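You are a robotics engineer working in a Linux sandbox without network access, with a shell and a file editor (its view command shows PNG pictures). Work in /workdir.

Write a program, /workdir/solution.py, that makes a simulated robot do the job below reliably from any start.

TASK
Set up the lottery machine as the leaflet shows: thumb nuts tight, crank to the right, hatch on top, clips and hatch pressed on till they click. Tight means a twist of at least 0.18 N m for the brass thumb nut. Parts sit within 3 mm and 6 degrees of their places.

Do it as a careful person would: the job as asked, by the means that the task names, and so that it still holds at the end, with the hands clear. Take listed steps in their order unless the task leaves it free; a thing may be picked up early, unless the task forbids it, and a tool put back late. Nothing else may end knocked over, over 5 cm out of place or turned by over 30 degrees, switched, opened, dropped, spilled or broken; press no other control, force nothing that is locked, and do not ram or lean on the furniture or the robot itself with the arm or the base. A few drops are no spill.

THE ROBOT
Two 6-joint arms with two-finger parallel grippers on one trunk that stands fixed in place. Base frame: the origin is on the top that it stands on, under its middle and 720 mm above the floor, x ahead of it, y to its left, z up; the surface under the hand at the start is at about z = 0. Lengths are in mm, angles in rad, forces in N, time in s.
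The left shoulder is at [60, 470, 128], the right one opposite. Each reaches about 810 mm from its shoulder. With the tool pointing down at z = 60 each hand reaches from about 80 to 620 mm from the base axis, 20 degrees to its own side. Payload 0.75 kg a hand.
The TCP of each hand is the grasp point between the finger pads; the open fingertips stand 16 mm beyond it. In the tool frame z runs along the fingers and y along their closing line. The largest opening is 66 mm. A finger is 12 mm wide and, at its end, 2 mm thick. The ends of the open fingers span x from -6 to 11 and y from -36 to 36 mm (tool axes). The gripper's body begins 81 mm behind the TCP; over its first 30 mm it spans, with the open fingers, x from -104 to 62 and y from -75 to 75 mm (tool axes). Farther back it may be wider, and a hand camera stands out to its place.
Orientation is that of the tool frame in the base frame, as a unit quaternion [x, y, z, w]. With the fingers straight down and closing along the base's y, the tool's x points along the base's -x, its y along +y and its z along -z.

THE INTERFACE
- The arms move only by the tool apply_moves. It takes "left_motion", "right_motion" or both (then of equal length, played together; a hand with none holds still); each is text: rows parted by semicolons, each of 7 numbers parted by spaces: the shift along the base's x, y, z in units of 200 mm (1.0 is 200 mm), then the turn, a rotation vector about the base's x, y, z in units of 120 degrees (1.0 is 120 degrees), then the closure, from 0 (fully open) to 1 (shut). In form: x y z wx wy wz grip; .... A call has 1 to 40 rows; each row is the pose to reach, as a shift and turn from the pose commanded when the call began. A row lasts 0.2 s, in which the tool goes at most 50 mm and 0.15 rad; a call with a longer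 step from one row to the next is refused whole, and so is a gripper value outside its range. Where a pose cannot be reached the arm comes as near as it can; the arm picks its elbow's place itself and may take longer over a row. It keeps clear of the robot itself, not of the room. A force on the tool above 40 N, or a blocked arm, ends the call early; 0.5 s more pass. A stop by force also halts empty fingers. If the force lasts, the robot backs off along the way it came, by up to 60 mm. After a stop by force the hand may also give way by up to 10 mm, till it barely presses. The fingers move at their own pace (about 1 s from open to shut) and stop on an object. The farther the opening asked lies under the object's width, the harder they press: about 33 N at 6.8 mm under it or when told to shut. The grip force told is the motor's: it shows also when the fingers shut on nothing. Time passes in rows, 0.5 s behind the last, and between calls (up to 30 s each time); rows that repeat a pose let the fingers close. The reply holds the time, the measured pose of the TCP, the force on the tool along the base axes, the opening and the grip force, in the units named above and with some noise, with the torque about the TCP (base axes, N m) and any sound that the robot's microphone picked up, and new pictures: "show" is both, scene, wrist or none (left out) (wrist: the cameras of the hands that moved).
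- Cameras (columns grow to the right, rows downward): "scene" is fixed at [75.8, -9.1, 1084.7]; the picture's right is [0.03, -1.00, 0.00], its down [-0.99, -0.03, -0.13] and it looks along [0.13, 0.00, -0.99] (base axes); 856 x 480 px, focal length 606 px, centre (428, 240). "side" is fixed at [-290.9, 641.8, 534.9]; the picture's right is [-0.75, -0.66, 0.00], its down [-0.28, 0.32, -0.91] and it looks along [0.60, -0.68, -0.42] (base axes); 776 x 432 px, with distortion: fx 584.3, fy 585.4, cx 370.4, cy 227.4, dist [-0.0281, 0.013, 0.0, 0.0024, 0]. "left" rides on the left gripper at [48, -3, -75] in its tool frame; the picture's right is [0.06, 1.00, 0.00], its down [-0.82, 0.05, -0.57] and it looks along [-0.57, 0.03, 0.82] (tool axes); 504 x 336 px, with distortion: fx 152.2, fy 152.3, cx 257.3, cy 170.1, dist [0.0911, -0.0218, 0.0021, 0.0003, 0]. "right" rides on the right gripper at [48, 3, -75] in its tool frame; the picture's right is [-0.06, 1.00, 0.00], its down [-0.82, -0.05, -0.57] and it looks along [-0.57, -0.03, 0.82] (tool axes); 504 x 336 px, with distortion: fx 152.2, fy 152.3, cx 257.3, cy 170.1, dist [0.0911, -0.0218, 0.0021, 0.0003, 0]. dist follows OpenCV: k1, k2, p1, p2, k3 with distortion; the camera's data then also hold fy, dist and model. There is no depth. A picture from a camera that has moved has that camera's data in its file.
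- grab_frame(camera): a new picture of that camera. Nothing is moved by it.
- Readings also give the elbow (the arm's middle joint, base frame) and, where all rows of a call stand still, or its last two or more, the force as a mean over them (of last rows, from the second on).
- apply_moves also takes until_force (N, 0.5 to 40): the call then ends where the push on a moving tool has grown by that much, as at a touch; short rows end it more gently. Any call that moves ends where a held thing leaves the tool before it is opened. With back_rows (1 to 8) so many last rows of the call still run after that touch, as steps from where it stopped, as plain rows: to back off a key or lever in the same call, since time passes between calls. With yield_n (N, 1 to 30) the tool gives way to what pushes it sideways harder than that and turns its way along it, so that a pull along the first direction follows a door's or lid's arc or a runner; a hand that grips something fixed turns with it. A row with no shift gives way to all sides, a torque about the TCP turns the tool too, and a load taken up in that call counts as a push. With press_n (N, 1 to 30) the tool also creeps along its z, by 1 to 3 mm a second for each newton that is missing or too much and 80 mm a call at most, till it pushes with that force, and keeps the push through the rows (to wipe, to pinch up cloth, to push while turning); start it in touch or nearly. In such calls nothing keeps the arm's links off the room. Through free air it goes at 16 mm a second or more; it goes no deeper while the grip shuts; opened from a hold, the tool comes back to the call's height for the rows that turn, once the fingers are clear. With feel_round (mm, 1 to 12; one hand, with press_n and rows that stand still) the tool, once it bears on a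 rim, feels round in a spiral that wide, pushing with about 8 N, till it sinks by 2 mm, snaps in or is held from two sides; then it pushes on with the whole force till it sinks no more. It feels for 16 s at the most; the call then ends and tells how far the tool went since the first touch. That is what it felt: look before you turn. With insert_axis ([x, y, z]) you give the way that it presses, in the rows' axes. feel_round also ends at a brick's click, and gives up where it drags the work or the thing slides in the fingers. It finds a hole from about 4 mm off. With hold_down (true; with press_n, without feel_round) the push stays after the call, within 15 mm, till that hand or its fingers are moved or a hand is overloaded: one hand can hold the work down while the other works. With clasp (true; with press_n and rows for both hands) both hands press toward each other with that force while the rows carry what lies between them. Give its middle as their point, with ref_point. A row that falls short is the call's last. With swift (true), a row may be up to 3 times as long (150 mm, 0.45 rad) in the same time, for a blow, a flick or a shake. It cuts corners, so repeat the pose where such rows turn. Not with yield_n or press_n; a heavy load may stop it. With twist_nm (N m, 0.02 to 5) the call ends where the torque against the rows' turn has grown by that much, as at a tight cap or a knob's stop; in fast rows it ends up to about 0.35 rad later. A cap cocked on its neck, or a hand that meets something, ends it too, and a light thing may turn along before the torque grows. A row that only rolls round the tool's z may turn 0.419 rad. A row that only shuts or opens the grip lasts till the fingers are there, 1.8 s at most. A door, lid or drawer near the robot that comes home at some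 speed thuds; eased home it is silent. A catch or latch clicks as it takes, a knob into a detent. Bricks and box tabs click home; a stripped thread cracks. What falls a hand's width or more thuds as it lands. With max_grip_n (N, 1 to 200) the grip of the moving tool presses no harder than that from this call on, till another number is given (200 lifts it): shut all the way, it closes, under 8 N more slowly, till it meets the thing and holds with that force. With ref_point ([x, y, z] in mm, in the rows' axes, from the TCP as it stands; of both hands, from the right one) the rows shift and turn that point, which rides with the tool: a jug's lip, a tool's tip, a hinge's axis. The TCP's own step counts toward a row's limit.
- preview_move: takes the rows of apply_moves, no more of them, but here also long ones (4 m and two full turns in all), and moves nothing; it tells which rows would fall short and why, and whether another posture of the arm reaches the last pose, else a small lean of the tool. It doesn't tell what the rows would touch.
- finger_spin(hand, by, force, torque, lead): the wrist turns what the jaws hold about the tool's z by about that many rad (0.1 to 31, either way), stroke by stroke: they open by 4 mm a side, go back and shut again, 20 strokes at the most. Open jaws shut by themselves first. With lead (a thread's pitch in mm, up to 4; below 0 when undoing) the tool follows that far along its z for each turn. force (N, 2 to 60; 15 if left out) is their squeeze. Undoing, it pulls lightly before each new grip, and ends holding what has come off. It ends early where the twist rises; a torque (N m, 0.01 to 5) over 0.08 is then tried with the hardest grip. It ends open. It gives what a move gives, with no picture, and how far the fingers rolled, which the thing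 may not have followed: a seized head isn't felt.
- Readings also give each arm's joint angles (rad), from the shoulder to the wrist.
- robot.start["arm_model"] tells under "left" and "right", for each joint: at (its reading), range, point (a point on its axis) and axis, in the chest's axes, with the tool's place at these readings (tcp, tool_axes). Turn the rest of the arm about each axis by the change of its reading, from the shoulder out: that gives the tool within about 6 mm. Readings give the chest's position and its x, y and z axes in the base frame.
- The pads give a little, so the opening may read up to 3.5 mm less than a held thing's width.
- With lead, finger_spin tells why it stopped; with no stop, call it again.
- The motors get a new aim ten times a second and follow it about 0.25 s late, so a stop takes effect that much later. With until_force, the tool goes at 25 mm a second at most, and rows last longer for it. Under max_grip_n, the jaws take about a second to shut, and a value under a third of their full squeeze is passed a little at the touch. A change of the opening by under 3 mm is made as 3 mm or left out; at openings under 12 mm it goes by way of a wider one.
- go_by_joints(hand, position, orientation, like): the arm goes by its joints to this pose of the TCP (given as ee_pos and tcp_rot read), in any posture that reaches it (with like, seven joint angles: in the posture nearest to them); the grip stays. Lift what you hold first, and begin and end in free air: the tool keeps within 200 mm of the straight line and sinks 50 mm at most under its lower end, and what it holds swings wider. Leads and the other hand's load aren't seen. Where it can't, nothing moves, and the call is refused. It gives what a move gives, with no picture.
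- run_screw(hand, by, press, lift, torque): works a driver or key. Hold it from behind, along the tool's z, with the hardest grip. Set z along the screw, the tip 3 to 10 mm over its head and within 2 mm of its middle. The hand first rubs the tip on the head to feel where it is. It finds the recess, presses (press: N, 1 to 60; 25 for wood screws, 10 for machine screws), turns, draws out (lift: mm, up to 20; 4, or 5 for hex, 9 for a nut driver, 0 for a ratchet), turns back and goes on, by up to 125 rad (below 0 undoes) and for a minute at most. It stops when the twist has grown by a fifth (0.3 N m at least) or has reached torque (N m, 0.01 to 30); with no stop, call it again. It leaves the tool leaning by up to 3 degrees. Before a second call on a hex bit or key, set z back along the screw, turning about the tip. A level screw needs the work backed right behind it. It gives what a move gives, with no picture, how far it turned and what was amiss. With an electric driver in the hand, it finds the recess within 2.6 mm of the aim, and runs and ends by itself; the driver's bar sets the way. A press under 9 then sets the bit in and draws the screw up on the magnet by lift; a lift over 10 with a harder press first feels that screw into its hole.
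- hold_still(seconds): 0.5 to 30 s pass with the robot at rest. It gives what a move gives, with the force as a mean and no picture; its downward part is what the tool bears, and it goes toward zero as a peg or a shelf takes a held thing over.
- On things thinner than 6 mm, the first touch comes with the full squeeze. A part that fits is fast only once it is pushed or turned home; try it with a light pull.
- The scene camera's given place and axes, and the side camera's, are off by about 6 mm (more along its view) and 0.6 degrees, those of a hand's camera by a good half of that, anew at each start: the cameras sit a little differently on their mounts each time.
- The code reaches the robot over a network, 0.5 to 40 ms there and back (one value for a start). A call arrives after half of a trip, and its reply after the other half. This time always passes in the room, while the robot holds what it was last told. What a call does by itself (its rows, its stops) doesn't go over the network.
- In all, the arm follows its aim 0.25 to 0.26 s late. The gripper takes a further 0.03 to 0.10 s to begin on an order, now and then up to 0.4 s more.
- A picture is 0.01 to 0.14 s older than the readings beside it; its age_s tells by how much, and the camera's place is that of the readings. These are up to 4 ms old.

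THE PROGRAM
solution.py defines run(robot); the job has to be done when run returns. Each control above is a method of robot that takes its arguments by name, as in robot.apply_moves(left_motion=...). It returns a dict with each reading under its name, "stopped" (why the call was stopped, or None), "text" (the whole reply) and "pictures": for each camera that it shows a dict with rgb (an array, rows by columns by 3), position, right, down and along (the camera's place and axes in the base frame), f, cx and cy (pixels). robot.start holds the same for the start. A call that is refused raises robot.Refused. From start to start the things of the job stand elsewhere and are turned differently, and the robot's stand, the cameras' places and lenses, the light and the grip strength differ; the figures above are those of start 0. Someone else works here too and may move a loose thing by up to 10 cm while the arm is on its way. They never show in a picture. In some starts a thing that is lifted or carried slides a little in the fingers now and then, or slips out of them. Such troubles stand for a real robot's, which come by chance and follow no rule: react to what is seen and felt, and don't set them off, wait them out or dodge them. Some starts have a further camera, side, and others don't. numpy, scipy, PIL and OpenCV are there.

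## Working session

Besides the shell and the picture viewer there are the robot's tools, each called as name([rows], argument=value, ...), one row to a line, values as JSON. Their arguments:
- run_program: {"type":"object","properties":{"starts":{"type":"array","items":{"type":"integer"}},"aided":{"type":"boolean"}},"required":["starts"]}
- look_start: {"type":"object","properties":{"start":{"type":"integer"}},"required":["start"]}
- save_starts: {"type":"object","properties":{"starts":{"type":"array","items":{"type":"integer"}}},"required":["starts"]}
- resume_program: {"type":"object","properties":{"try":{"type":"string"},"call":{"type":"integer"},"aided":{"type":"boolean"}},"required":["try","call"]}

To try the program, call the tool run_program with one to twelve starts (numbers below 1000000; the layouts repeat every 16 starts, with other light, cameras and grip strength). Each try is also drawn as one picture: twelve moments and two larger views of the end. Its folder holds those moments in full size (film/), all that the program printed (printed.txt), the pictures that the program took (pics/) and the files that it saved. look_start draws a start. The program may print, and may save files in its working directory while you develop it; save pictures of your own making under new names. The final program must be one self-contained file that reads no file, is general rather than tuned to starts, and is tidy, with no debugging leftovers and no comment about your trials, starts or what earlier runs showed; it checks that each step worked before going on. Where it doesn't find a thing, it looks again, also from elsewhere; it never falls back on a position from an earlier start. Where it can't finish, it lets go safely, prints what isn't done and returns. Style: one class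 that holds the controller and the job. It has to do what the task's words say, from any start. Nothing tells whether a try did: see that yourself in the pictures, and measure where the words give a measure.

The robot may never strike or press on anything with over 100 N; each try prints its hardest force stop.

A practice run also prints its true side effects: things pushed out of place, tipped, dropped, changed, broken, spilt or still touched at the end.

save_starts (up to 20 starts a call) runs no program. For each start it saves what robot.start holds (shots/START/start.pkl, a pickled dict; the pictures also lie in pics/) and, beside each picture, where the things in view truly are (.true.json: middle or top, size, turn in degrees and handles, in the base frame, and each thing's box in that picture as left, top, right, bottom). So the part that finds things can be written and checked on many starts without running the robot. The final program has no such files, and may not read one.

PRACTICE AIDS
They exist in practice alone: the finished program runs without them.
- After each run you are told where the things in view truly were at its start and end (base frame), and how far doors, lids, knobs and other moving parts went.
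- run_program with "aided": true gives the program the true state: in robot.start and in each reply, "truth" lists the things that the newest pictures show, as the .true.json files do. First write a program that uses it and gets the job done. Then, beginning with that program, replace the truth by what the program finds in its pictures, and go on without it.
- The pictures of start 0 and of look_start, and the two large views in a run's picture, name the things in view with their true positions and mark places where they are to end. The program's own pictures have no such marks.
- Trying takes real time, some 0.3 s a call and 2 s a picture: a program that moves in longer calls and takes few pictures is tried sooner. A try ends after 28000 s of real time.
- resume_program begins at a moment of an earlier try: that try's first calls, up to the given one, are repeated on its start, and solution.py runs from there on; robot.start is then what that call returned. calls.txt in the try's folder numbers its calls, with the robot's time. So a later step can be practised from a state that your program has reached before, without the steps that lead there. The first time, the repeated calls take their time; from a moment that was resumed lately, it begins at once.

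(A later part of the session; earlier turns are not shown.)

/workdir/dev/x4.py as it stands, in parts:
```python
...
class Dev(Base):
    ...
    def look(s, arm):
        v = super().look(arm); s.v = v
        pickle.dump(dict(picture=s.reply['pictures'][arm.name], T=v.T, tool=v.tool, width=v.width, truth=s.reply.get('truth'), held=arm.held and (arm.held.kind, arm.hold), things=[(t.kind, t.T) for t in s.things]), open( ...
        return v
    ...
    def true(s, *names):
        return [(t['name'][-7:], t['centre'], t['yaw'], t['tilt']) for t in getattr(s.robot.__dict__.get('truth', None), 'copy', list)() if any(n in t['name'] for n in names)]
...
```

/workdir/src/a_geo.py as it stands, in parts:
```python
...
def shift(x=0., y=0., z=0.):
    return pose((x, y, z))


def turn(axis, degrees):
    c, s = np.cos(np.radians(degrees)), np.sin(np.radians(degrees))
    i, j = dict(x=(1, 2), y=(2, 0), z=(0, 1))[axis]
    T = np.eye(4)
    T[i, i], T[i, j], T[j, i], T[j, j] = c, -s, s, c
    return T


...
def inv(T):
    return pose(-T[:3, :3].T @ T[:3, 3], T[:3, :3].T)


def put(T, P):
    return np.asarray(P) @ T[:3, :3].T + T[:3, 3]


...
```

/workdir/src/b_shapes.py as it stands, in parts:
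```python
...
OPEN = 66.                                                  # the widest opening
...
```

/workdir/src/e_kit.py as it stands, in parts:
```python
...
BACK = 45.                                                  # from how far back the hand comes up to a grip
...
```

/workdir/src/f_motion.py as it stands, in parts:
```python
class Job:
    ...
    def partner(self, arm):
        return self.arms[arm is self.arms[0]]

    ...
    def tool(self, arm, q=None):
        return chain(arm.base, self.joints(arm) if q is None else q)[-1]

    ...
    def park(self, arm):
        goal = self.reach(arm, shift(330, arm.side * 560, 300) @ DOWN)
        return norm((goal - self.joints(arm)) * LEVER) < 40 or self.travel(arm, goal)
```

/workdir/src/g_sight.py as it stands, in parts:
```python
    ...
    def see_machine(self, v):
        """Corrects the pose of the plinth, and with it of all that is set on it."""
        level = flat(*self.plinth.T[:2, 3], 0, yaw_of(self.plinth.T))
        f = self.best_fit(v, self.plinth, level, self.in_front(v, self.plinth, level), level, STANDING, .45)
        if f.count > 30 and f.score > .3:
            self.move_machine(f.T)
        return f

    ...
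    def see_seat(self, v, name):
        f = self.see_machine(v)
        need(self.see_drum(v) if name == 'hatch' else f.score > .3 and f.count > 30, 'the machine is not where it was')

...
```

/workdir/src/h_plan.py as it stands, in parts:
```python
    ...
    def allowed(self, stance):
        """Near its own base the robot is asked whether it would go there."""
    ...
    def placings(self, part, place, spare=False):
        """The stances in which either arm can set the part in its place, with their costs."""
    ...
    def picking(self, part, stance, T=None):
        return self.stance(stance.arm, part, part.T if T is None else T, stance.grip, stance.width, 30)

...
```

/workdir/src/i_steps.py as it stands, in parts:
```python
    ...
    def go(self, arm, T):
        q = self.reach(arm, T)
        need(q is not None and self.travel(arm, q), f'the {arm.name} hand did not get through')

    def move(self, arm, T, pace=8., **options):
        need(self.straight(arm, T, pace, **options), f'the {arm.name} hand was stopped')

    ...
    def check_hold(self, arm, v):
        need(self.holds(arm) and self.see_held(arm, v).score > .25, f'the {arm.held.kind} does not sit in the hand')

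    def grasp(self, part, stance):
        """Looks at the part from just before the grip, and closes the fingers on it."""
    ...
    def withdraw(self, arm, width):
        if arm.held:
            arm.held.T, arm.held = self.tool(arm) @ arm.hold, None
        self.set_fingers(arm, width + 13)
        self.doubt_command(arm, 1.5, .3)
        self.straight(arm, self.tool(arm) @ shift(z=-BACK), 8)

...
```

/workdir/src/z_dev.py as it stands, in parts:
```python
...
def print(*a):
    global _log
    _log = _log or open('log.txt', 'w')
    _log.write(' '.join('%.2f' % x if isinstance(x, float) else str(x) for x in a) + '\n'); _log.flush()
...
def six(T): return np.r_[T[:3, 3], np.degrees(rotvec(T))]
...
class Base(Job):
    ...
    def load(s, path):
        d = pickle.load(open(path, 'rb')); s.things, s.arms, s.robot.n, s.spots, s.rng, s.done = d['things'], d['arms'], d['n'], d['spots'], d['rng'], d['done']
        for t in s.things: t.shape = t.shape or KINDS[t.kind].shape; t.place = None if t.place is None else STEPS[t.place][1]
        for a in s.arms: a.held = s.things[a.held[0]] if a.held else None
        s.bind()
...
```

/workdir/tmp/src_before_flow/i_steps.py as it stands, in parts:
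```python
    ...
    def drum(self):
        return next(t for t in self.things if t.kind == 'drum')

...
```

```bash
cd /workdir/runs/029_start48; grep -v '^   see\|^   spot' log.txt | cut -c1-190 | head -90
```

```text
  plan nut [242. 140.   0.   0.   0.   0.] left lean 0 cost 2.6 final 0.1s
      glide 104 want [-6.3  0.   5.9 -0.3 -3.5 -1.5] left [-0.8  0.2 -0.4 -0.1  0.2 -0.4] slack [2.7 2.8 2.1 0.3 0.1 0.4] pad [ 0.6  0.5 -0.1] F [ 2. -4. -0.]
      glide 106 want [-0.2  1.8 -0.1 -1.  -0.9  1.2] left [-0.5 -0.8  0.2 -0.9  0.   0.8] slack [2.7 2.8 2.1 0.3 0.1 0.5] pad [ 1.   0.5 -0.5] F [ 1. -0. -2.]
      glide 112 want [-1.1  3.3 12.3 -0.2 -8.4 -0.5] left [-0.5  0.1 -1.1 -0.5  1.5 -0.4] slack [2.7 2.9 2.2 0.3 0.1 0.5] pad [ 1.3 -0.2 -0.7] F [ 4. -6.  1.]
      glide 113 want [-0.5  0.1 -1.1 -0.5  1.5 -0.4] left [ 0.3 -0.1 -0.6 -0.8  0.9  0.1] slack [2.7 2.9 2.2 0.3 0.1 0.5] pad [ 0.7 -0.2 -0.5] F [ 2. -2. -1.]
      glide 114 want [ 0.3 -0.1 -0.6 -0.8  0.9  0.1] left [ 0.2 -0.1  2.8  0.2 -1.8  0.3] slack [2.7 2.9 2.2 0.3 0.1 0.5] pad [-0.3 -0.2  1.9] F [-3.  5. -1.]
      glide 115 want [ 0.2 -0.1  2.8  0.2 -1.8  0.3] left [-0.1  0.3  1.9  0.5 -1.1 -0.1] slack [2.7 2.9 2.2 0.3 0.1 0.5] pad [-0.3 -0.5  1.7] F [-1.  1. -1.]
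      glide 117 want [-0.  -0.4  3.4  0.4 -1.7 -0.2] left [ 0.2 -0.7  3.5 -0.3 -0.5  0.5] slack [2.7 2.8 2.2 0.2 0.1 0.4] pad [ 1.  -1.5  1.8] F [ 4. -5.  2.]
      glide 118 want [ 0.2 -0.7  3.5 -0.3 -0.5  0.5] left [ 0.3 -0.6 -0.2 -0.3 -0.8  0.3] slack [2.7 2.8 2.2 0.3 0.1 0.5] pad [-0.6  0.8 -0.7] F [-2.  3. -3.]
      glide 119 want [ 0.3 -0.6 -0.2 -0.3 -0.8  0.3] left [-1.2 -0.2 -0.8  0.3  0.7 -0.3] slack [2.6 2.8 2.2 0.2 0.1 0.5] pad [ 0.9  0.4 -0.8] F [  7. -11.   0.]
      glide 120 want [-1.2 -0.2 -0.8  0.3  0.7 -0.3] left [-0.5 -0.2 -2.9  0.3  1.8  0. ] slack [2.7 2.8 2.2 0.3 0.1 0.4] pad [ 0.1  0.3 -2.4] F [ 5. -9. -1.]
      glide 122 want [-0.3  0.6 -4.2  0.2  1.4  0.3] left [-0.3  0.4  1.3  0.2 -1.7  0.2] slack [2.7 2.9 2.2 0.3 0.1 0.5] pad [-0.4  0.7  1.4] F [-6.  9. -3.]
      glide 123 want [-0.3  0.4  1.3  0.2 -1.7  0.2] left [-0.1 -0.  -0.2  0.2 -0.8  0.2] slack [2.7 2.9 2.2 0.3 0.1 0.5] pad [-0.6  0.7 -0.1] F [-5.  6. -3.]
      glide 124 want [-0.1 -0.  -0.2  0.2 -0.8  0.2] left [-0.1 -1.1  2.6  0.2 -1.4 -0.4] slack [2.7 2.9 2.2 0.3 0.1 0.5] pad [ 0.  -0.2  0.8] F [-3.  3. -1.]
      glide 125 want [-0.1 -1.1  2.6  0.2 -1.4 -0.4] left [-0.  -0.5 -1.4  0.2  0.   0.3] slack [2.7 2.9 2.1 0.3 0.1 0.4] pad [-0.7  0.7 -1.5] F [-5.  8. -3.]
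      glide 127 want [-0.  -1.3  0.3  0.1 -0.6  0.4] left [ 0.  -0.8 -0.3 -0.  -0.2 -0.1] slack [2.7 3.  2.1 0.3 0.1 0.4] pad [-0.3  0.4 -1. ] F [-4.  6. -2.]
      glide 128 want [ 0.  -0.8 -0.3 -0.  -0.2 -0.1] left [ 0.1 -1.5  0.8 -0.3  0.8  0.4] slack [2.7 3.  2.1 0.3 0.1 0.4] pad [ 0.8 -0.8 -1. ] F [ 2. -3. -1.]
      glide 129 want [ 0.1 -1.5  0.8 -0.3  0.8  0.4] left [ 0.  -1.   0.2 -0.  -0.3  0.4] slack [2.7 3.  2.1 0.3 0.1 0.5] pad [-0.2  0.3 -0.9] F [ 0. -0. -2.]
      glide 130 want [ 0.  -1.   0.2 -0.  -0.3  0.4] left [-0.2 -1.   0.2 -0.3  1.2  0. ] slack [2.7 3.  2.1 0.3 0.1 0.5] pad [ 1.2 -0.8 -0.9] F [ 5. -8.  1.]
   down 131 [1.3 0.6 9.5] F [-5.5  8.3  1.7] w 24.3
     roll 132 -22 twist 0.27 [326.1  42.7  40.5] w 24.3 33.0
      glide 136 want [ 1.3 -1.3  5.1  0.9  1.6  0.9] left [-0.4  1.   2.   0.5  0.6 -0. ] slack [2.7 3.  2.2 0.3 0.2 0.5] pad [ 1.1 -1.9  2.5] F [  6. -10.   3.]
      glide 137 want [-0.4  1.   2.   0.5  0.6 -0. ] left [-0.1  1.7  1.5  0.1 -1.1 -0.2] slack [2.7 3.1 2.2 0.3 0.1 0.5] pad [ 0.1 -0.2  2.9] F [-3.  4. -0.]
      glide 138 want [-0.1  1.7  1.5  0.1 -1.1 -0.2] left [-0.   2.1  0.2  0.5  1.1  0.1] slack [2.7 3.2 2.2 0.3 0.1 0.5] pad [ 0.4 -1.6  2.3] F [ 3. -6.  2.]
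      glide 139 want [-0.   2.1  0.2  0.5  1.1  0.1] left [-0.1  1.6  0.9  0.5  0.1  0.1] slack [2.7 3.2 2.2 0.3 0.1 0.5] pad [ 0.2 -1.1  2.3] F [-1.  0.  1.]
      glide 141 want [-0.1  1.7  1.2  0.2 -0.2 -0.1] left [ 0.1  2.3  0.3  0.2  0.8 -0.1] slack [2.7 3.3 2.3 0.3 0.1 0.5] pad [ 0.6 -1.3  2.6] F [ 2. -3.  2.]
      glide 142 want [ 0.1  2.3  0.3  0.2  0.8 -0.1] left [ 0.1  2.6  0.1 -0.3  0.4  0.3] slack [2.7 3.4 2.3 0.3 0.1 0.5] pad [ 0.6 -0.7  2.7] F [ 0. -2.  2.]
      glide 143 want [ 0.1  2.6  0.1 -0.3  0.4  0.3] left [-0.   1.2  2.1  0.2 -1.6  0.3] slack [2.7 3.4 2.3 0.3 0.1 0.5] pad [-0.2 -0.   2.8] F [-5.  8. -2.]
      glide 144 want [-0.   1.2  2.1  0.2 -1.6  0.3] left [ 0.4  1.9  0.7  0.2  1.6 -0.2] slack [2.7 3.5 2.3 0.3 0.1 0.5] pad [ 0.8 -2.4  2.4] F [  5. -10.   6.]
  nut 144 up 5.6 miss 3.5 [([336.0, 23.0, 44.0], -137.0)]
     roll 145 0 twist 0.12 [ 0.6 -0.6  1.6] w 24.3 18.1
     roll 146 0 twist 0.06 [ 1.2 -1.2  1.5] w 33.5 0.0
     roll 147 0 twist 0.10 [0.9 0.1 1.3] w 24.3 17.6
     roll 148 0 twist 0.10 [1.1 0.1 1.2] w 33.5 0.1
     roll 149 0 twist 0.11 [1.2 1.1 0.4] w 24.3 18.2
     roll 150 0 twist 0.13 [1.  1.6 0.5] w 33.2 0.1
     roll 151 0 twist 0.14 [0.9 0.6 0.3] w 24.3 17.6
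     roll 152 0 twist 0.09 [0.8 1.1 0.3] w 33.5 0.1
     roll 153 0 twist 0.15 [ 0.7 -0.4  1.3] w 24.3 16.3
     roll 154 0 twist 0.11 [ 1.2 -0.8  1.3] w 33.5 0.0
     roll 155 0 twist 0.12 [1.  0.3 0.9] w 24.3 18.0
     roll 156 0 twist 0.12 [ 1.4 -0.2  0.8] w 33.5 0.0
     roll 157 0 twist 0.12 [1.  0.5 0.5] w 24.3 17.5
     roll 158 0 twist 0.12 [0.5 1.5 0.6] w 33.5 0.1
      glide 161 want [-0.7  2.8 -1.9 -0.5  0.2  0.8] left [-0.6 -1.6 -0.3 -0.1  0.3 -0.2] slack [2.7 3.5 2.3 0.3 0.1 0.5] pad [ 0.5  0.5 -1.9] F [ 0.  0. -2.]
      glide 162 want [-0.6 -1.6 -0.3 -0.1  0.3 -0.2] left [ 1.1 -1.3  1.9 -0.6  0.3  0.7] slack [2.7 3.5 2.3 0.3 0.1 0.5] pad [ 0.3 -1.5 -0. ] F [ 1. -4.  0.]
      glide 163 want [ 1.1 -1.3  1.9 -0.6  0.3  0.7] left [ 0.6 -1.6 -0.7 -0.1  1.4  0.4] slack [2.7 3.5 2.3 0.3 0.1 0.5] pad [-0.2 -0.8 -2.2] F [  5. -10.   1.]
      glide 164 want [ 0.6 -1.6 -0.7 -0.1  1.4  0.4] left [ 0.3 -0.7  0.2 -0.1 -1.1  0.3] slack [2.7 3.6 2.4 0.3 0.1 0.5] pad [-0.8  0.9 -0.6] F [-2.  4. -2.]
  nut 164 up 4.8 miss 1.3 [([336.0, 23.0, 44.0], -90.0)]
     roll 165 0 twist 0.18 [ 1.4  1.1 -0.8] w 24.6 17.6
     roll 166 0 twist 0.13 [ 1.1  0.6 -1.3] w 24.3 16.0
     roll 167 0 twist 0.13 [ 1.3  1.2 -1.3] w 24.3 18.1
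     roll 168 0 twist 0.12 [ 1.7  1.9 -1.2] w 24.6 17.9
      glide 171 want [-1.1  1.8 -2.8 -1.   0.5  0.7] left [-0.6 -0.1 -1.2 -0.2 -0.8 -0.1] slack [2.7 3.5 2.4 0.3 0.1 0.5] pad [-0.2  1.9 -0.9] F [-3.  5. -2.]
      glide 172 want [-0.6 -0.1 -1.2 -0.2 -0.8 -0.1] left [ 0.  -0.1 -0.2  0.2 -0.1  0.2] slack [2.7 3.5 2.4 0.3 0.1 0.5] pad [-0.3  0.1 -0.2] F [ 0.  1. -1.]
  nut 172 up 4.4 miss 0.4 [([336.0, 23.0, 43.0], 92.0)]
     roll 173 0 twist 0.09 [ 0.8  0.5 -0.4] w 24.3 16.2
     roll 174 0 twist 0.10 [1.3 2.  0.1] w 24.3 17.9
      glide 177 want [-1.4  0.4 -0.5 -0.5 -0.5  0.5] left [ 0.3 -0.4 -0.4 -0.1  0.5 -0.2] slack [2.7 3.5 2.4 0.3 0.1 0.5] pad [-0.1 -0.3 -0.7] F [ 5. -8.  0.]
      glide 178 want [ 0.3 -0.4 -0.4 -0.1  0.5 -0.2] left [ 0.2 -0.8  1.5 -0.1 -0.6 -0. ] slack [2.7 3.5 2.4 0.3 0.1 0.5] pad [ 0.  -0.2  0.2] F [ 5. -6.  2.]
  nut 178 up 4.4 miss 0.3 [([336.0, 23.0, 43.0], 0.0)]
     roll 179 0 twist 0.20 [ 0.5 -0.  -0.8] w 24.3 17.5
     roll 180 0 twist 0.15 [ 1.  1. -1.] w 24.3 17.9
     roll 181 0 twist 0.17 [ 1.1  1.3 -1. ] w 24.6 17.6
     roll 182 0 twist 0.11 [ 0.8 -0.  -0.8] w 24.3 17.0
     roll 183 0 twist 0.11 [ 0.8  0.2 -0.9] w 24.3 17.5
     roll 184 0 twist 0.12 [ 1.6  2.3 -1.3] w 24.3 17.9
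      glide 187 want [-1.2  1.7 -2.6 -1.1  0.6  1.1] left [-1.3  2.6 -3.9 -0.2  1.2 -0.3] slack [2.7 3.5 2.4 0.3 0.1 0.5] pad [ 0.7  1.8 -0.1] F [ 2. -1. -0.]
      glide 188 want [-1.3  2.6 -3.9 -0.2  1.2 -0.3] left [-0.5 -1.1 -0.3 -0.2  0.1  0. ] slack [2.7 3.5 2.4 0.3 0.1 0.5] pad [ 0.5  0.7 -1.3] F [ 0.  2. -1.]
      glide 189 want [-0.5 -1.1 -0.3 -0.2  0.1  0. ] left [-0.3 -1.4  0.5  0.2  0.2  0.3] slack [2.7 3.5 2.4 0.3 0.1 0.5] pad [ 0.3 -0.2 -1.1] F [ 1. -3. -0.]
      glide 190 want [-0.3 -1.4  0.5  0.2  0.2  0.3] left [-0.  -0.5 -0.7  0.2  0.  -0.2] slack [2.7 3.6 2.4 0.3 0.1 0.4] pad [-0.4  0.4 -1. ] F [-2.  3. -1.]
  nut 190 up 3.8 miss 1.1 [([336.0, 23.0, 42.0], 91.0)]
     roll 191 0 twist 0.10 [ 1.5  2.1 -1. ] w 24.6 17.8
      glide 194 want [-1.1 -1.   0.4 -0.8 -0.8  0.3] left [-0.9 -1.3 -1.2  0.   0.5  0.2] slack [2.7 3.6 2.4 0.3 0.1 0.5] pad [ 0.5  0.9 -2.2] F [-2.  4. -2.]
      glide 195 want [-0.9 -1.3 -1.2  0.   0.5  0.2] left [-0.1  2.4 -1.2 -0.8  0.6  0.2] slack [2.7 3.6 2.4 0.3 0.1 0.5] pad [0.9 0.3 1.7] F [ 2. -2.  0.]
      glide 196 want [-0.1  2.4 -1.2 -0.8  0.6  0.2] left [-0.2  1.9 -1.1 -0.4  0.8 -0.1] slack [2.7 3.6 2.4 0.3 0.1 0.5] pad [0.7 0.  1.2] F [ 6. -7.  1.]
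      glide 197 want [-0.2  1.9 -1.1 -0.4  0.8 -0.1] left [-0.5  1.5 -1.6  0.  -0.4 -0.2] slack [2.7 3.6 2.4 0.3 0.1 0.5] pad [-0.2  1.4  0.4] F [-0.  0. -1.]
  nut 197 up 3.8 miss 1.5 [([336.0, 23.0, 42.0], 48.0)]
     roll 198 0 twist 0.15 [1.2 1.4 0.6] w 24.6 16.1
      glide 201 want [-1.8  1.5 -1.  -0.2 -0.  -0.1] left [-0.7 -2.1  0.8 -0.2 -0.3 -0. ] slack [2.7 3.6 2.4 0.3 0.1 0.5] pad [ 0.8  0.6 -1.6] F [ 2. -3. -0.]
      glide 202 want [-0.7 -2.1  0.8 -0.2 -0.3 -0. ] left [-0.  -2.   1.1 -0.2 -2.   0.2] slack [2.7 3.6 2.3 0.3 0.1 0.5] pad [-0.7  1.5 -1.3] F [-4.  7. -4.]
      glide 203 want [-0.  -2.   1.1 -0.2 -2.   0.2] left [ 0.1 -1.5  0.7 -0.2  0.4  0.2] slack [2.7 3.6 2.3 0.3 0.1 0.5] pad [ 0.4 -0.5 -1.1] F [ 4. -6. -0.]
      glide 204 want [ 0.1 -1.5  0.7 -0.2  0.4  0.2] left [ 0.2 -1.8  0.8 -0.2  0.5  0.2] slack [2.7 3.6 2.3 0.3 0.1 0.5] pad [ 0.4 -0.6 -1.4] F [  6. -10.   1.]
  nut 204 up 3.5 miss 1.5 [([336.0, 23.0, 42.0], 1.0)]
     roll 205 0 twist 0.13 [ 1.   0.4 -1.5] w 24.3 16.7
     roll 206 0 twist 0.10 [ 1.4  1.3 -1.2] w 24.3 18.2
      glide 209 want [-1.2 -0.4 -0.7 -0.3 -0.2  1.1] left [ 1.9 -0.6  0.3 -0.3 -0.2  0.9] slack [2.7 3.7 2.4 0.3 0.1 0.5] pad [-1.5 -0.8 -0.4] F [ 1. -2. -1.]
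      glide 210 want [ 1.9 -0.6  0.3 -0.3 -0.2  0.9] left [ 1.1  0.6 -0.9  0.2 -0.5  0.2] slack [2.8 3.7 2.3 0.3 0.1 0.5] pad [-1.7  0.2  0. ] F [-2.  1. -1.]
      glide 211 want [ 1.1  0.6 -0.9  0.2 -0.5  0.2] left [ 0.5  0.8 -1.2 -0.2 -0.1 -0.2] slack [2.8 3.7 2.4 0.3 0.2 0.5] pad [-0.7  0.5  0. ] F [-2.  3. -1.]
      glide 212 want [ 0.5  0.8 -1.2 -0.2 -0.1 -0.2] left [ 0.4 -0.2  0.3 -0.2 -0.5 -0.2] slack [2.8 3.7 2.4 0.3 0.2 0.5] pad [-0.3  0.1  0. ] F [-3.  3. -3.]
```

```bash
cd /workdir/runs/029_start48; grep -v '^   see\|^   spot\|glide' log.txt | cut -c1-190 | tail -52
```

```text
     roll 241 0 twist 0.15 [ 1.2  0.2 -0. ] w 24.3 16.9
     roll 242 0 twist 0.13 [ 1.2  0.5 -0.1] w 24.6 17.2
     roll 243 0 twist 0.15 [ 1.2  0.2 -0.2] w 24.3 16.7
     roll 244 0 twist 0.11 [ 1.5  1.5 -0.5] w 24.3 18.5
  nut 250 up 1.5 miss 0.8 [([336.0, 23.0, 39.0], -135.0)]
     roll 251 0 twist 0.12 [ 1.3  1.7 -1.8] w 24.6 17.7
  nut 257 up 0.9 miss 0.6 [([336.0, 23.0, 39.0], -178.0)]
     roll 258 0 twist 0.29 [0.8 0.2 0.1] w 24.3 16.4
  nut 264 up 1.0 miss 1.7 [([336.0, 23.0, 39.0], 133.0)]
     roll 266 1.40 twist 0.08 [ 0.7 -0.5  0.4] w 24.0 33.1
     roll 267 1.40 twist 0.08 [ 0.8 -0.5  0.4] w 24.0 33.1
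     roll 268 1.40 twist 0.11 [ 0.8 -0.4  0.4] w 24.0 33.1
     roll 269 1.40 twist 0.08 [ 0.8 -0.4  0.4] w 24.0 33.2
     roll 270 1.40 twist 0.14 [ 0.9 -0.4  0.4] w 24.0 32.8
     roll 271 1.40 twist 0.14 [ 0.9 -0.3  0.4] w 24.0 33.0
     roll 272 1.40 twist 0.20 [ 0.9 -0.3  0.4] w 24.0 33.0
     roll 273 0.60 twist 0.15 [ 1.  -0.3  0.4] w 24.0 33.1
     roll 274 1.40 twist 0.12 [ 1.  -0.4  0.4] w 24.0 32.6
     roll 275 1.40 twist 0.16 [ 1.  -0.4  0.4] w 24.0 33.3
     roll 276 1.40 twist 0.09 [ 1.1 -0.4  0.4] w 24.0 33.1
     roll 277 1.40 twist 0.15 [ 1.2 -0.4  0.4] w 24.0 32.6
     roll 278 1.40 twist 0.13 [ 1.1 -0.3  0.4] w 24.0 32.9
     roll 279 1.40 twist 0.16 [ 1.2 -0.3  0.4] w 24.0 33.1
     roll 280 1.40 twist 0.08 [ 1.3 -0.4  0.4] w 24.0 32.9
     roll 281 1.40 twist 0.15 [ 1.3 -0.3  0.3] w 24.0 32.9
     roll 282 1.40 twist 0.12 [ 1.4 -0.3  0.3] w 24.0 33.1
     roll 283 1.40 twist 0.05 [ 1.4 -0.3  0.3] w 24.0 33.2
     roll 284 1.40 twist 0.09 [ 1.5 -0.4  0.3] w 24.0 33.0
     roll 285 1.40 twist 0.08 [ 1.5 -0.5  0.4] w 24.0 33.5
     roll 286 1.40 twist 0.17 [ 1.7 -0.4  0.3] w 24.0 33.1
     roll 287 1.40 twist 0.12 [ 1.8 -0.4  0.2] w 24.0 33.5
     roll 288 1.40 twist 0.09 [ 1.9 -0.4  0.2] w 24.0 32.4
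     roll 289 1.40 twist 0.15 [ 1.8 -0.4  0.2] w 24.0 32.9
     roll 290 1.40 twist 0.08 [ 2.  -0.4  0.2] w 24.0 33.2
     roll 291 1.40 twist 0.17 [ 1.9 -0.4  0.2] w 24.0 33.0
     roll 292 1.40 twist 0.10 [ 2.  -0.5  0.2] w 24.0 33.4
     roll 293 1.40 twist 0.15 [ 2.  -0.4  0.2] w 24.0 32.6
     roll 294 -1 twist -0.11 [1.7 0.7 0.5] w 34.0 0.1
  not tight running 0.12
  nut 299 up 1.1 miss 0.6 [([336.0, 23.0, 39.0], 89.0)]
     roll 300 0 twist 0.15 [1.  0.7 0.1] w 24.3 17.7
     roll 301 0 twist 0.17 [ 0.6 -0.2  0.3] w 24.3 17.4
     roll 302 0 twist 0.15 [ 0.7 -0.1  0.6] w 24.3 17.8
     roll 303 0 twist 0.15 [ 0.4 -0.7  0.4] w 24.3 17.3
     roll 304 0 twist 0.25 [1.4 1.2 0.1] w 24.3 19.0
     roll 305 0 twist 0.10 [ 4.6  8.3 -0.3] w 23.2 11.1
  nut 311 up 0.5 miss 2.4 [([336.0, 23.0, 38.0], -137.0)]
     roll 313 1.40 twist 0.55 [ 1.2 -1.6  0.7] w 24.8 33.4
     roll 314 -1 twist -0.03 [ 0.7 -0.1  0.5] w 34.0 0.1
  TIGHT running 0.13
== nut done at call 317, t=605.6, cpu=7
END upright[-67  42  85] y-180 t0 upright[69 40 85] y0 t0 drum[-363   52   78] y3 t0 dish[227 -26  19] y8 t0 sign[334 112  78] y3 t0 bell[-377 -125   51] y174 t17 nut[-86  41  39] y-44 t0 cl
```

```bash
cd /workdir; cat > dev/r3.py <<'EOF'
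def run(robot):
    s = Dev(robot); s.load('/workdir/runs/028_start48/state_687.pkl')
    place = s.plinth.T @ s.drum.place
    stance = [p for p in s.placings(s.drum, place) if s.picking(s.drum, p) and s.allowed(p)][0]
    arm = stance.arm; s.park(s.partner(arm)); arm.width = OPEN; s.go(arm, stance.tool @ shift(z=-BACK)); s.see_seat(s.look(arm), 'hatch')
    def rel(T): return np.r_[put(inv(s.plinth.T @ s.drum.place) @ T, (0, 0, 70)) - (0, 0, 70), six(inv(s.plinth.T) @ T)[3:]].round(1)
    for back, tilt, z in ((1.8, -2, -1), (3, -1, -1), (3, -1.5, -3), (4.5, -1, -2), (3, 0, -1), (-3, 1, -1), (3, -3, -1)):
        print('VARIANT', back, tilt, z)
        s.grasp(s.drum, stance)
        for k in range(3):
            v = s.look(arm); s.check_hold(arm, v); s.see_machine(v); print('  held at', rel(s.tool(arm) @ arm.hold))
            if k < 2: s.move(arm, s.plinth.T @ s.drum.place @ shift(0, back, 70 + z) @ turn('x', tilt) @ shift(z=-70) @ inv(arm.hold), 3, free=False)
        s.withdraw(arm, arm.span); t0 = s.reply['time_s']
        for wait in (0, 10, 15, 30):
            if wait: s.robot.hold_still(seconds=wait)
            s.see_seat(s.look(arm), 'hatch'); print('  after %.0f' % (s.reply['time_s'] - t0), rel(s.drum.T), s.true('red')[0][1:], s.true('plinth')[0][1:3])
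EOF
./mk dev/x4.py dev/r3.py
```

```text
(no output)
```

resume_program(try="028_start48", call=687, aided=true)

```text
start 48: the program crashed; ended at 1640 s after 100 calls; force stops 0; side effects: none; picture: runs/030_start48/film.png
truly, at the start (base frame, mm): lottery plinth middle [291.0, -60.0, 23.0], turned -93.0 degrees; drum upright middle [380.0, 138.0, 71.0], turned 90.0 degrees; drum upright middle [380.0, -278.0, 71.0], turned -90.0 degrees; red lottery drum middle [362.0, 299.0, 78.0], turned -90.0 degrees; green ball dish middle [253.0, -286.0, 19.0], turned -85.0 degrees; prize sign middle [385.0, -400.0, 78.0], turned -90.0 degrees; brass hand bell middle [186.0, 322.0, 51.0], turned 81.0 degrees; brass thumb nut middle [245.0, 120.0, 17.0], turned -90.0 degrees; black axle clip middle [245.0, 180.0, 18.0], turned -90.0 degrees; brass thumb nut middle [185.0, -253.0, 17.0], turned -35.0 degrees; black axle clip middle [200.0, -385.0, 18.0], turned -90.0 degrees; gold drum hatch middle [240.0, 250.0, 22.0], turned -90.0 degrees; large lottery parts board middle [320.0, 255.0, 4.0], turned -90.0 degrees; lottery machine leaflet middle [571.0, -92.0, 133.0], turned -94.0 degrees; small lottery parts board middle [295.0, -325.0, 15.0], turned -90.0 degrees
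truly, at the end (base frame, mm): lottery plinth middle [291.0, -60.0, 23.0], turned -95.0 degrees; drum upright middle [337.0, 4.0, 85.0], turned 85.0 degrees; drum upright middle [325.0, -130.0, 85.0], turned -95.0 degrees; red lottery drum middle [330.0, -84.0, 134.0], turned -95.0 degrees; green ball dish middle [233.0, -55.0, 33.0], turned -95.0 degrees; prize sign middle [245.0, 34.0, 92.0], turned -95.0 degrees; brass hand bell middle [231.0, -142.0, 69.0], turned -135.0 degrees; brass thumb nut middle [338.0, 22.0, 38.0], turned -146.0 degrees; black axle clip middle [335.0, -24.0, 151.0], turned 83.0 degrees; brass thumb nut middle [324.0, -149.0, 39.0], turned -30.0 degrees; black axle clip middle [198.0, -398.0, 17.0], turned -63.0 degrees; gold drum hatch middle [352.0, -65.0, 207.0], turned 61.0 degrees; lottery machine leaflet middle [571.0, -92.0, 133.0], turned -94.0 degrees; small lottery parts board middle [294.0, -325.0, 15.0], turned -90.0 degrees; large lottery parts board middle [320.0, 255.0, 4.0], turned -90.0 degrees
Traceback (most recent call last):
  File "solution.py", line 1965, in run
    s.see_seat(s.look(arm), 'hatch'); print('  after %.0f' % (s.reply['time_s'] - t0), rel(s.drum.T), s.true('red')[0][1:], s.true('plinth')[0][1:3])
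    ~~~~~~~~~~^^^^^^^^^^^^^^^^^^^^^^
  File "solution.py", line 1213, in see_seat
    need(self.see_drum(v) if name == 'hatch' else f.score > .3 and f.count > 30, 'the machine is not where it was')
    ~~~~^^^^^^^^^^^^^^^^^^^^^^^^^^^^^^^^^^^^^^^^^^^^^^^^^^^^^^^^^^^^^^^^^^^^^^^^^^^^^^^^^^^^^^^^^^^^^^^^^^^^^^^^^^^
  File "solution.py", line 814, in need
    raise RuntimeError(trouble)
RuntimeError: the machine is not where it was
```

```bash
cd /workdir/runs; grep 'END\|snap\|pressed\|^==' 028_start48/log.txt | cut -c1-400; echo; grep -v '^   see\|^   spot' 030_start48/log.txt | cut -c1-170
```

```text
== survey done at call 45, t=159.9, cpu=41
== upright done at call 73, t=216.1, cpu=52
== upright done at call 99, t=261.9, cpu=57
== nut done at call 277, t=560.9, cpu=63
== nut done at call 432, t=839.3, cpu=69
== dish done at call 455, t=877.9, cpu=73
== drum done at call 499, t=954.6, cpu=77
   call 528 ['heard: snap']
  pressed True steps 4
== clip done at call 532, t=1011.6, cpu=79
   call 570 ['heard: snap']
  pressed True steps 5
== clip done at call 574, t=1076.7, cpu=83
== drum done at call 591, t=1112.6, cpu=84
   call 619 ['heard: snap']
  pressed True steps 6
== hatch done at call 623, t=1165.7, cpu=87
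== sign done at call 651, t=1219.3, cpu=91
== bell done at call 687, t=1287.2, cpu=94
== drum done at call 721, t=1356.5, cpu=96
END upright[-68  40  85] y-180 t0 upright[67 40 85] y0 t0 drum[ 21  40 134] y0 t2 dish[  0 -58  33] y1 t0 sign[-90 -55  92] y0 t0 bell[ 87 -53  69] y-40 t0 nut[-87  40  38] y-51 t0 clip[-40  40 150] y-180 t0 nut[86 40 39] y65 t0 clip[ 39  40 150] y-179 t0 hatch[ -1  43 210] y155 t2

   drum tilt -11.3 [('ry drum', [329.0, -84.0, 134.0], -95.0, 12)]
VARIANT 1.80 -2 -1
   drum tilt -11.2 [('ry drum', [329.0, -84.0, 134.0], -95.0, 12)]
  held at [ -0.1   0.7  -0.6 -11.9   0.2   0. ]
  held at [-0.1  0.4 -0.3 -1.8 -0.1  0.1]
  held at [ 0.5  0.6 -0.2 -2.2 -0.   0.2]
   drum tilt -5.9 [('ry drum', [329.0, -84.0, 134.0], -95.0, 6)]
  after 1 [ 0.1  0.6 -0.4 -5.9  0.1  0.1] ([329.0, -84.0, 134.0], -95.0, 6) ([291.0, -60.0, 23.0], -95.0)
   drum tilt -5.8 [('ry drum', [329.0, -84.0, 134.0], -95.0, 6)]
  after 12 [ 0.2  0.6 -0.5 -5.8  0.2  0.1] ([329.0, -84.0, 134.0], -95.0, 6) ([291.0, -60.0, 23.0], -95.0)
   drum tilt -5.9 [('ry drum', [329.0, -84.0, 134.0], -95.0, 6)]
  after 28 [ 0.1  0.7 -0.6 -5.9  0.2  0.1] ([329.0, -84.0, 134.0], -95.0, 6) ([291.0, -60.0, 23.0], -95.0)
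   drum tilt -5.9 [('ry drum', [329.0, -84.0, 134.0], -95.0, 6)]
  after 60 [ 0.2  0.7 -0.6 -5.9  0.3  0.1] ([329.0, -84.0, 134.0], -95.0, 6) ([291.0, -60.0, 23.0], -95.0)
VARIANT 3 -1 -1
   drum tilt -5.8 [('ry drum', [329.0, -84.0, 134.0], -95.0, 6)]
  held at [ 0.8  0.3 -0.6 -6.   0.3  0.1]
  held at [ 0.3  0.8 -0.3 -1.5 -0.1  0.1]
  held at [ 0.2  0.7 -0.4 -1.4 -0.1  0.1]
   drum tilt -1.1 [('ry drum', [329.0, -84.0, 134.0], -95.0, 1)]
  after 1 [-0.   1.2 -0.4 -1.1  0.  -0.1] ([329.0, -84.0, 134.0], -95.0, 1) ([291.0, -60.0, 23.0], -95.0)
   drum tilt -0.9 [('ry drum', [329.0, -84.0, 134.0], -95.0, 1)]
  after 12 [ 0.   1.1 -0.2 -0.9  0.1 -0.3] ([329.0, -84.0, 134.0], -95.0, 1) ([291.0, -60.0, 23.0], -95.0)
   drum tilt -0.9 [('ry drum', [329.0, -84.0, 134.0], -95.0, 1)]
  after 28 [-0.1  1.  -0.1 -0.9  0.2 -0.2] ([329.0, -84.0, 134.0], -95.0, 1) ([291.0, -60.0, 23.0], -95.0)
   drum tilt -0.9 [('ry drum', [329.0, -84.0, 134.0], -95.0, 1)]
  after 60 [-0.5  1.1 -0.  -0.9  0.2 -0.2] ([329.0, -84.0, 134.0], -95.0, 1) ([291.0, -60.0, 23.0], -95.0)
VARIANT 3 -1.50 -3
   drum tilt -1.0 [('ry drum', [329.0, -84.0, 134.0], -95.0, 1)]
  held at [-0.   0.5 -0.6 -1.6  0.1  0.1]
  held at [-0.1  0.6 -0.6 -1.6  0.1  0.2]
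  held at [ 0.1  0.6 -0.6 -1.7  0.2  0.2]
   drum tilt -1.3 [('ry drum', [329.0, -83.0, 134.0], -95.0, 2)]
  after 1 [-0.2  0.9 -0.5 -1.3  0.3 -0. ] ([329.0, -83.0, 134.0], -95.0, 2) ([291.0, -60.0, 23.0], -95.0)
   drum tilt -1.2 [('ry drum', [329.0, -83.0, 134.0], -95.0, 2)]
  after 12 [-0.3  1.2 -0.2 -1.2  0.2 -0.2] ([329.0, -83.0, 134.0], -95.0, 2) ([291.0, -60.0, 23.0], -95.0)
   drum tilt -1.2 [('ry drum', [329.0, -83.0, 134.0], -95.0, 2)]
  after 28 [-0.4  1.  -0.2 -1.2  0.2 -0.3] ([329.0, -83.0, 134.0], -95.0, 2) ([291.0, -60.0, 23.0], -95.0)
   drum tilt -1.2 [('ry drum', [329.0, -83.0, 134.0], -95.0, 2)]
  after 60 [-0.2  1.2 -0.1 -1.2  0.1 -0.3] ([329.0, -83.0, 134.0], -95.0, 2) ([291.0, -60.0, 23.0], -95.0)
VARIANT 4.50 -1 -2
   drum tilt -1.2 [('ry drum', [329.0, -83.0, 134.0], -95.0, 2)]
  held at [ 1.   0.1 -0.2 -1.7  0.1  0.1]
  held at [ 0.7  0.5 -0.4 -1.6  0.1  0.1]
  held at [-0.   0.4 -0.5 -2.   0.1  0. ]
   drum tilt -1.6 [('ry drum', [329.0, -83.0, 134.0], -95.0, 2)]
  after 1 [-0.2  0.6 -0.3 -1.6  0.1 -0.2] ([329.0, -83.0, 134.0], -95.0, 2) ([291.0, -60.0, 23.0], -95.0)
   drum tilt -1.7 [('ry drum', [329.0, -83.0, 134.0], -95.0, 2)]
  after 12 [-0.1  1.  -0.2 -1.7  0.2 -0.2] ([329.0, -83.0, 134.0], -95.0, 2) ([291.0, -60.0, 23.0], -95.0)
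   drum tilt -1.8 [('ry drum', [329.0, -83.0, 134.0], -95.0, 2)]
  after 28 [-0.3  0.6 -0.1 -1.8  0.3 -0.2] ([329.0, -83.0, 134.0], -95.0, 2) ([291.0, -60.0, 23.0], -95.0)
   drum tilt -1.9 [('ry drum', [329.0, -83.0, 134.0], -95.0, 2)]
  after 60 [ 0.1  0.6 -0.6 -1.9  0.4 -0. ] ([329.0, -83.0, 134.0], -95.0, 2) ([291.0, -60.0, 23.0], -95.0)
VARIANT 3 0 -1
   drum tilt -2.2 [('ry drum', [329.0, -83.0, 134.0], -95.0, 2)]
  held at [ 1.2 -0.5 -2.8 -3.1  0.5  1. ]
  held at [ 1.9 -0.8 -2.1 -2.2 -1.   0.4]
   call 783 ['heard: pop, pop, thud']
  held at [ 2.  -0.8  3.6 -0.6 -4.7  0.7]
   drum tilt -0.6 [('ry drum', [330.0, -84.0, 134.0], -95.0, 15)]
```

View /workdir/runs/030_start48/film.png

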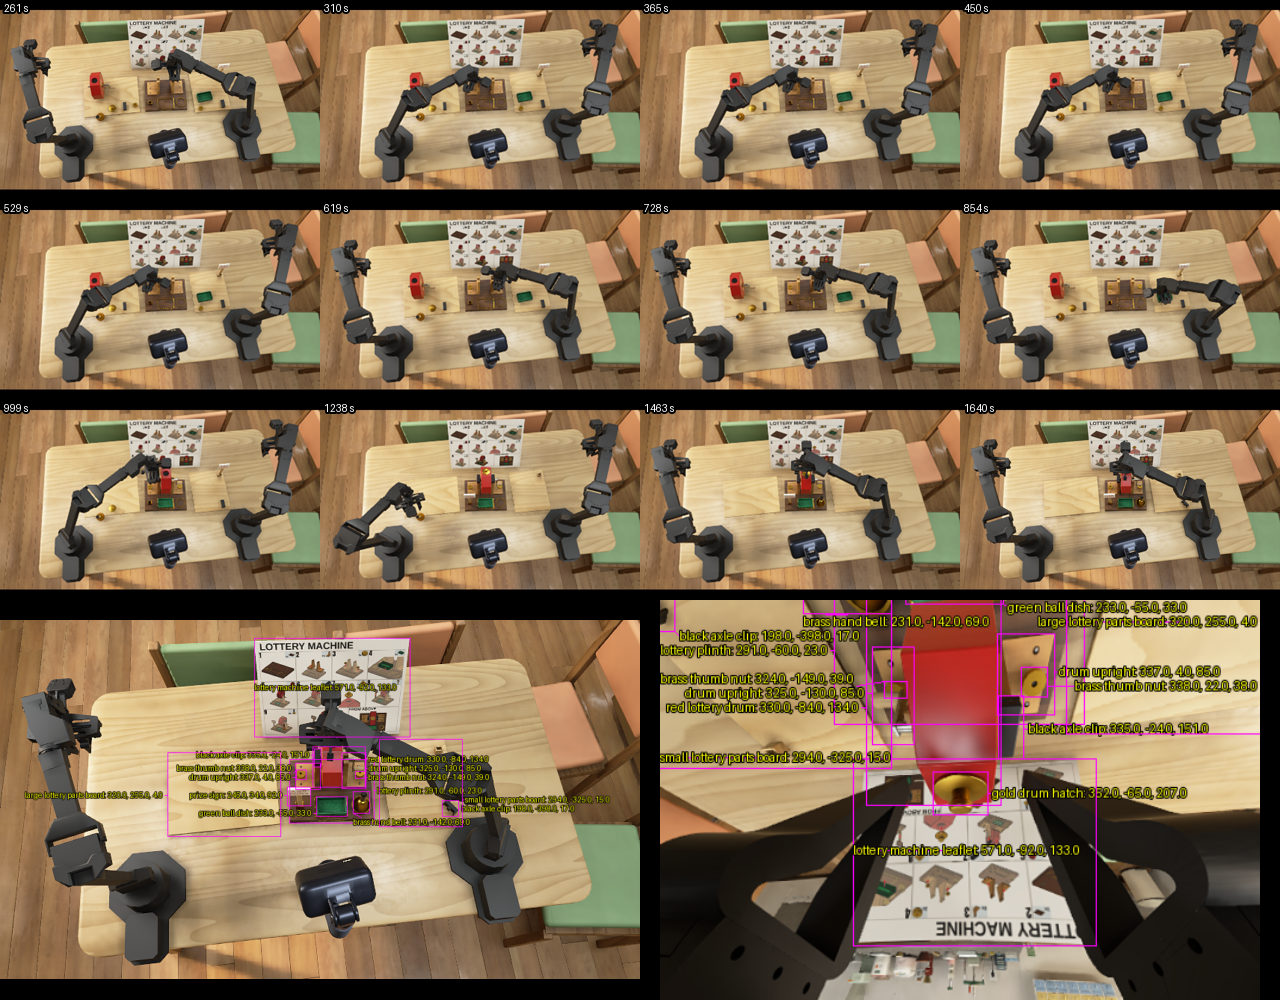

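```bash
cd /workdir/runs/030_start48; sed -n '/VARIANT 4.5/,$p' log.txt | cut -c1-170; ls v_07[78]*
```

```text
VARIANT 4.50 -1 -2
   see 753 drum score 0.62 n 266 change [-0.   0.  -0.   0.1 -0.   0.1]
   drum tilt -1.2 [('ry drum', [329.0, -83.0, 134.0], -95.0, 2)]
   see 759 drum* score 0.55 n 258 change [ 0.4 -0.9  0.2  0.1  0.5 -0.3]
   see 759 plinth score 0.75 n 150 change [ 0.   0.2 -0.3 -0.   0.  -0. ]
  held at [ 1.   0.1 -0.2 -1.7  0.1  0.1]
   see 761 drum* score 0.53 n 259 change [-0.  -0.   0.1  0.   0.  -0. ]
   see 761 plinth score 0.73 n 150 change [ 0.   0.1 -0.4  0.  -0.  -0. ]
  held at [ 0.7  0.5 -0.4 -1.6  0.1  0.1]
   see 763 drum* score 0.51 n 259 change [ 0.  -0.   0.1  0.1  0.5  0. ]
   see 763 plinth score 0.73 n 151 change [-0.2 -0.1 -0.5 -0.   0.  -0.1]
  held at [-0.   0.4 -0.5 -2.   0.1  0. ]
   see 766 plinth score 0.72 n 209 change [ 0.4  0.4 -0.3 -0.   0.   0.1]
   see 766 drum score 0.63 n 263 change [-0.2  0.2  0.3  0.3  0.1 -0.2]
   drum tilt -1.6 [('ry drum', [329.0, -83.0, 134.0], -95.0, 2)]
  after 1 [-0.2  0.6 -0.3 -1.6  0.1 -0.2] ([329.0, -83.0, 134.0], -95.0, 2) ([291.0, -60.0, 23.0], -95.0)
   see 768 plinth score 0.70 n 222 change [-0.2 -0.8 -0.3 -0.   0.  -0. ]
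   see 768 drum score 0.64 n 265 change [ 0.1  0.4  0.2 -0.1  0.1  0. ]
   drum tilt -1.7 [('ry drum', [329.0, -83.0, 134.0], -95.0, 2)]
  after 12 [-0.1  1.  -0.2 -1.7  0.2 -0.2] ([329.0, -83.0, 134.0], -95.0, 2) ([291.0, -60.0, 23.0], -95.0)
   see 770 plinth score 0.72 n 206 change [ 0.2  0.3 -0.4 -0.   0.1 -0. ]
   see 770 drum score 0.60 n 265 change [-0.2 -0.4  0.1 -0.1  0.1  0. ]
   drum tilt -1.8 [('ry drum', [329.0, -83.0, 134.0], -95.0, 2)]
  after 28 [-0.3  0.6 -0.1 -1.8  0.3 -0.2] ([329.0, -83.0, 134.0], -95.0, 2) ([291.0, -60.0, 23.0], -95.0)
   see 772 plinth score 0.73 n 205 change [ 0.3 -0.2 -0.3  0.  -0.  -0. ]
   see 772 drum score 0.54 n 248 change [ 0.4  0.1 -0.5 -0.2  0.   0.1]
   drum tilt -1.9 [('ry drum', [329.0, -83.0, 134.0], -95.0, 2)]
  after 60 [ 0.1  0.6 -0.6 -1.9  0.4 -0. ] ([329.0, -83.0, 134.0], -95.0, 2) ([291.0, -60.0, 23.0], -95.0)
VARIANT 3 0 -1
   see 774 drum score 0.38 n 298 change [ 1.1 -0.2 -1.3 -0.3  0.1  0.2]
   drum tilt -2.2 [('ry drum', [329.0, -83.0, 134.0], -95.0, 2)]
   see 780 drum* score 0.38 n 296 change [-0.2  0.6  1.1 -0.1  0.9 -1. ]
   see 780 plinth score 0.60 n 177 change [-0.4  0.3 -0.5 -0.  -0.   0.1]
  held at [ 1.2 -0.5 -2.8 -3.1  0.5  1. ]
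   see 782 drum* score 0.35 n 296 change [-0.  -0.1  0.3 -0.3  1.3 -0.5]
   see 782 plinth score 0.58 n 173 change [-0.   0.1 -0.4  0.   0.   0. ]
  held at [ 1.9 -0.8 -2.1 -2.2 -1.   0.4]
   call 783 ['heard: pop, pop, thud']
   see 784 drum* score 0.34 n 289 change [-1.9  0.7 -1.6  1.  -0.9 -0.4]
   see 784 plinth score 0.57 n 153 change [ 0.3  0.3 -0.5 -0.  -0.  -0.2]
  held at [ 2.  -0.8  3.6 -0.6 -4.7  0.7]
   see 787 plinth score 0.61 n 230 change [-0.   0.1 -0.4 -0.1  0.2  0. ]
   see 787 drum score 0.26 n 362 change [  3.9  -0.5   0.5 -12.5   0.1  -0.1]
   drum tilt -0.6 [('ry drum', [330.0, -84.0, 134.0], -95.0, 15)]
v_0770.pkl
v_0772.pkl
v_0774.pkl
v_0780.pkl
v_0782.pkl
v_0784.pkl
v_0787.pkl
```

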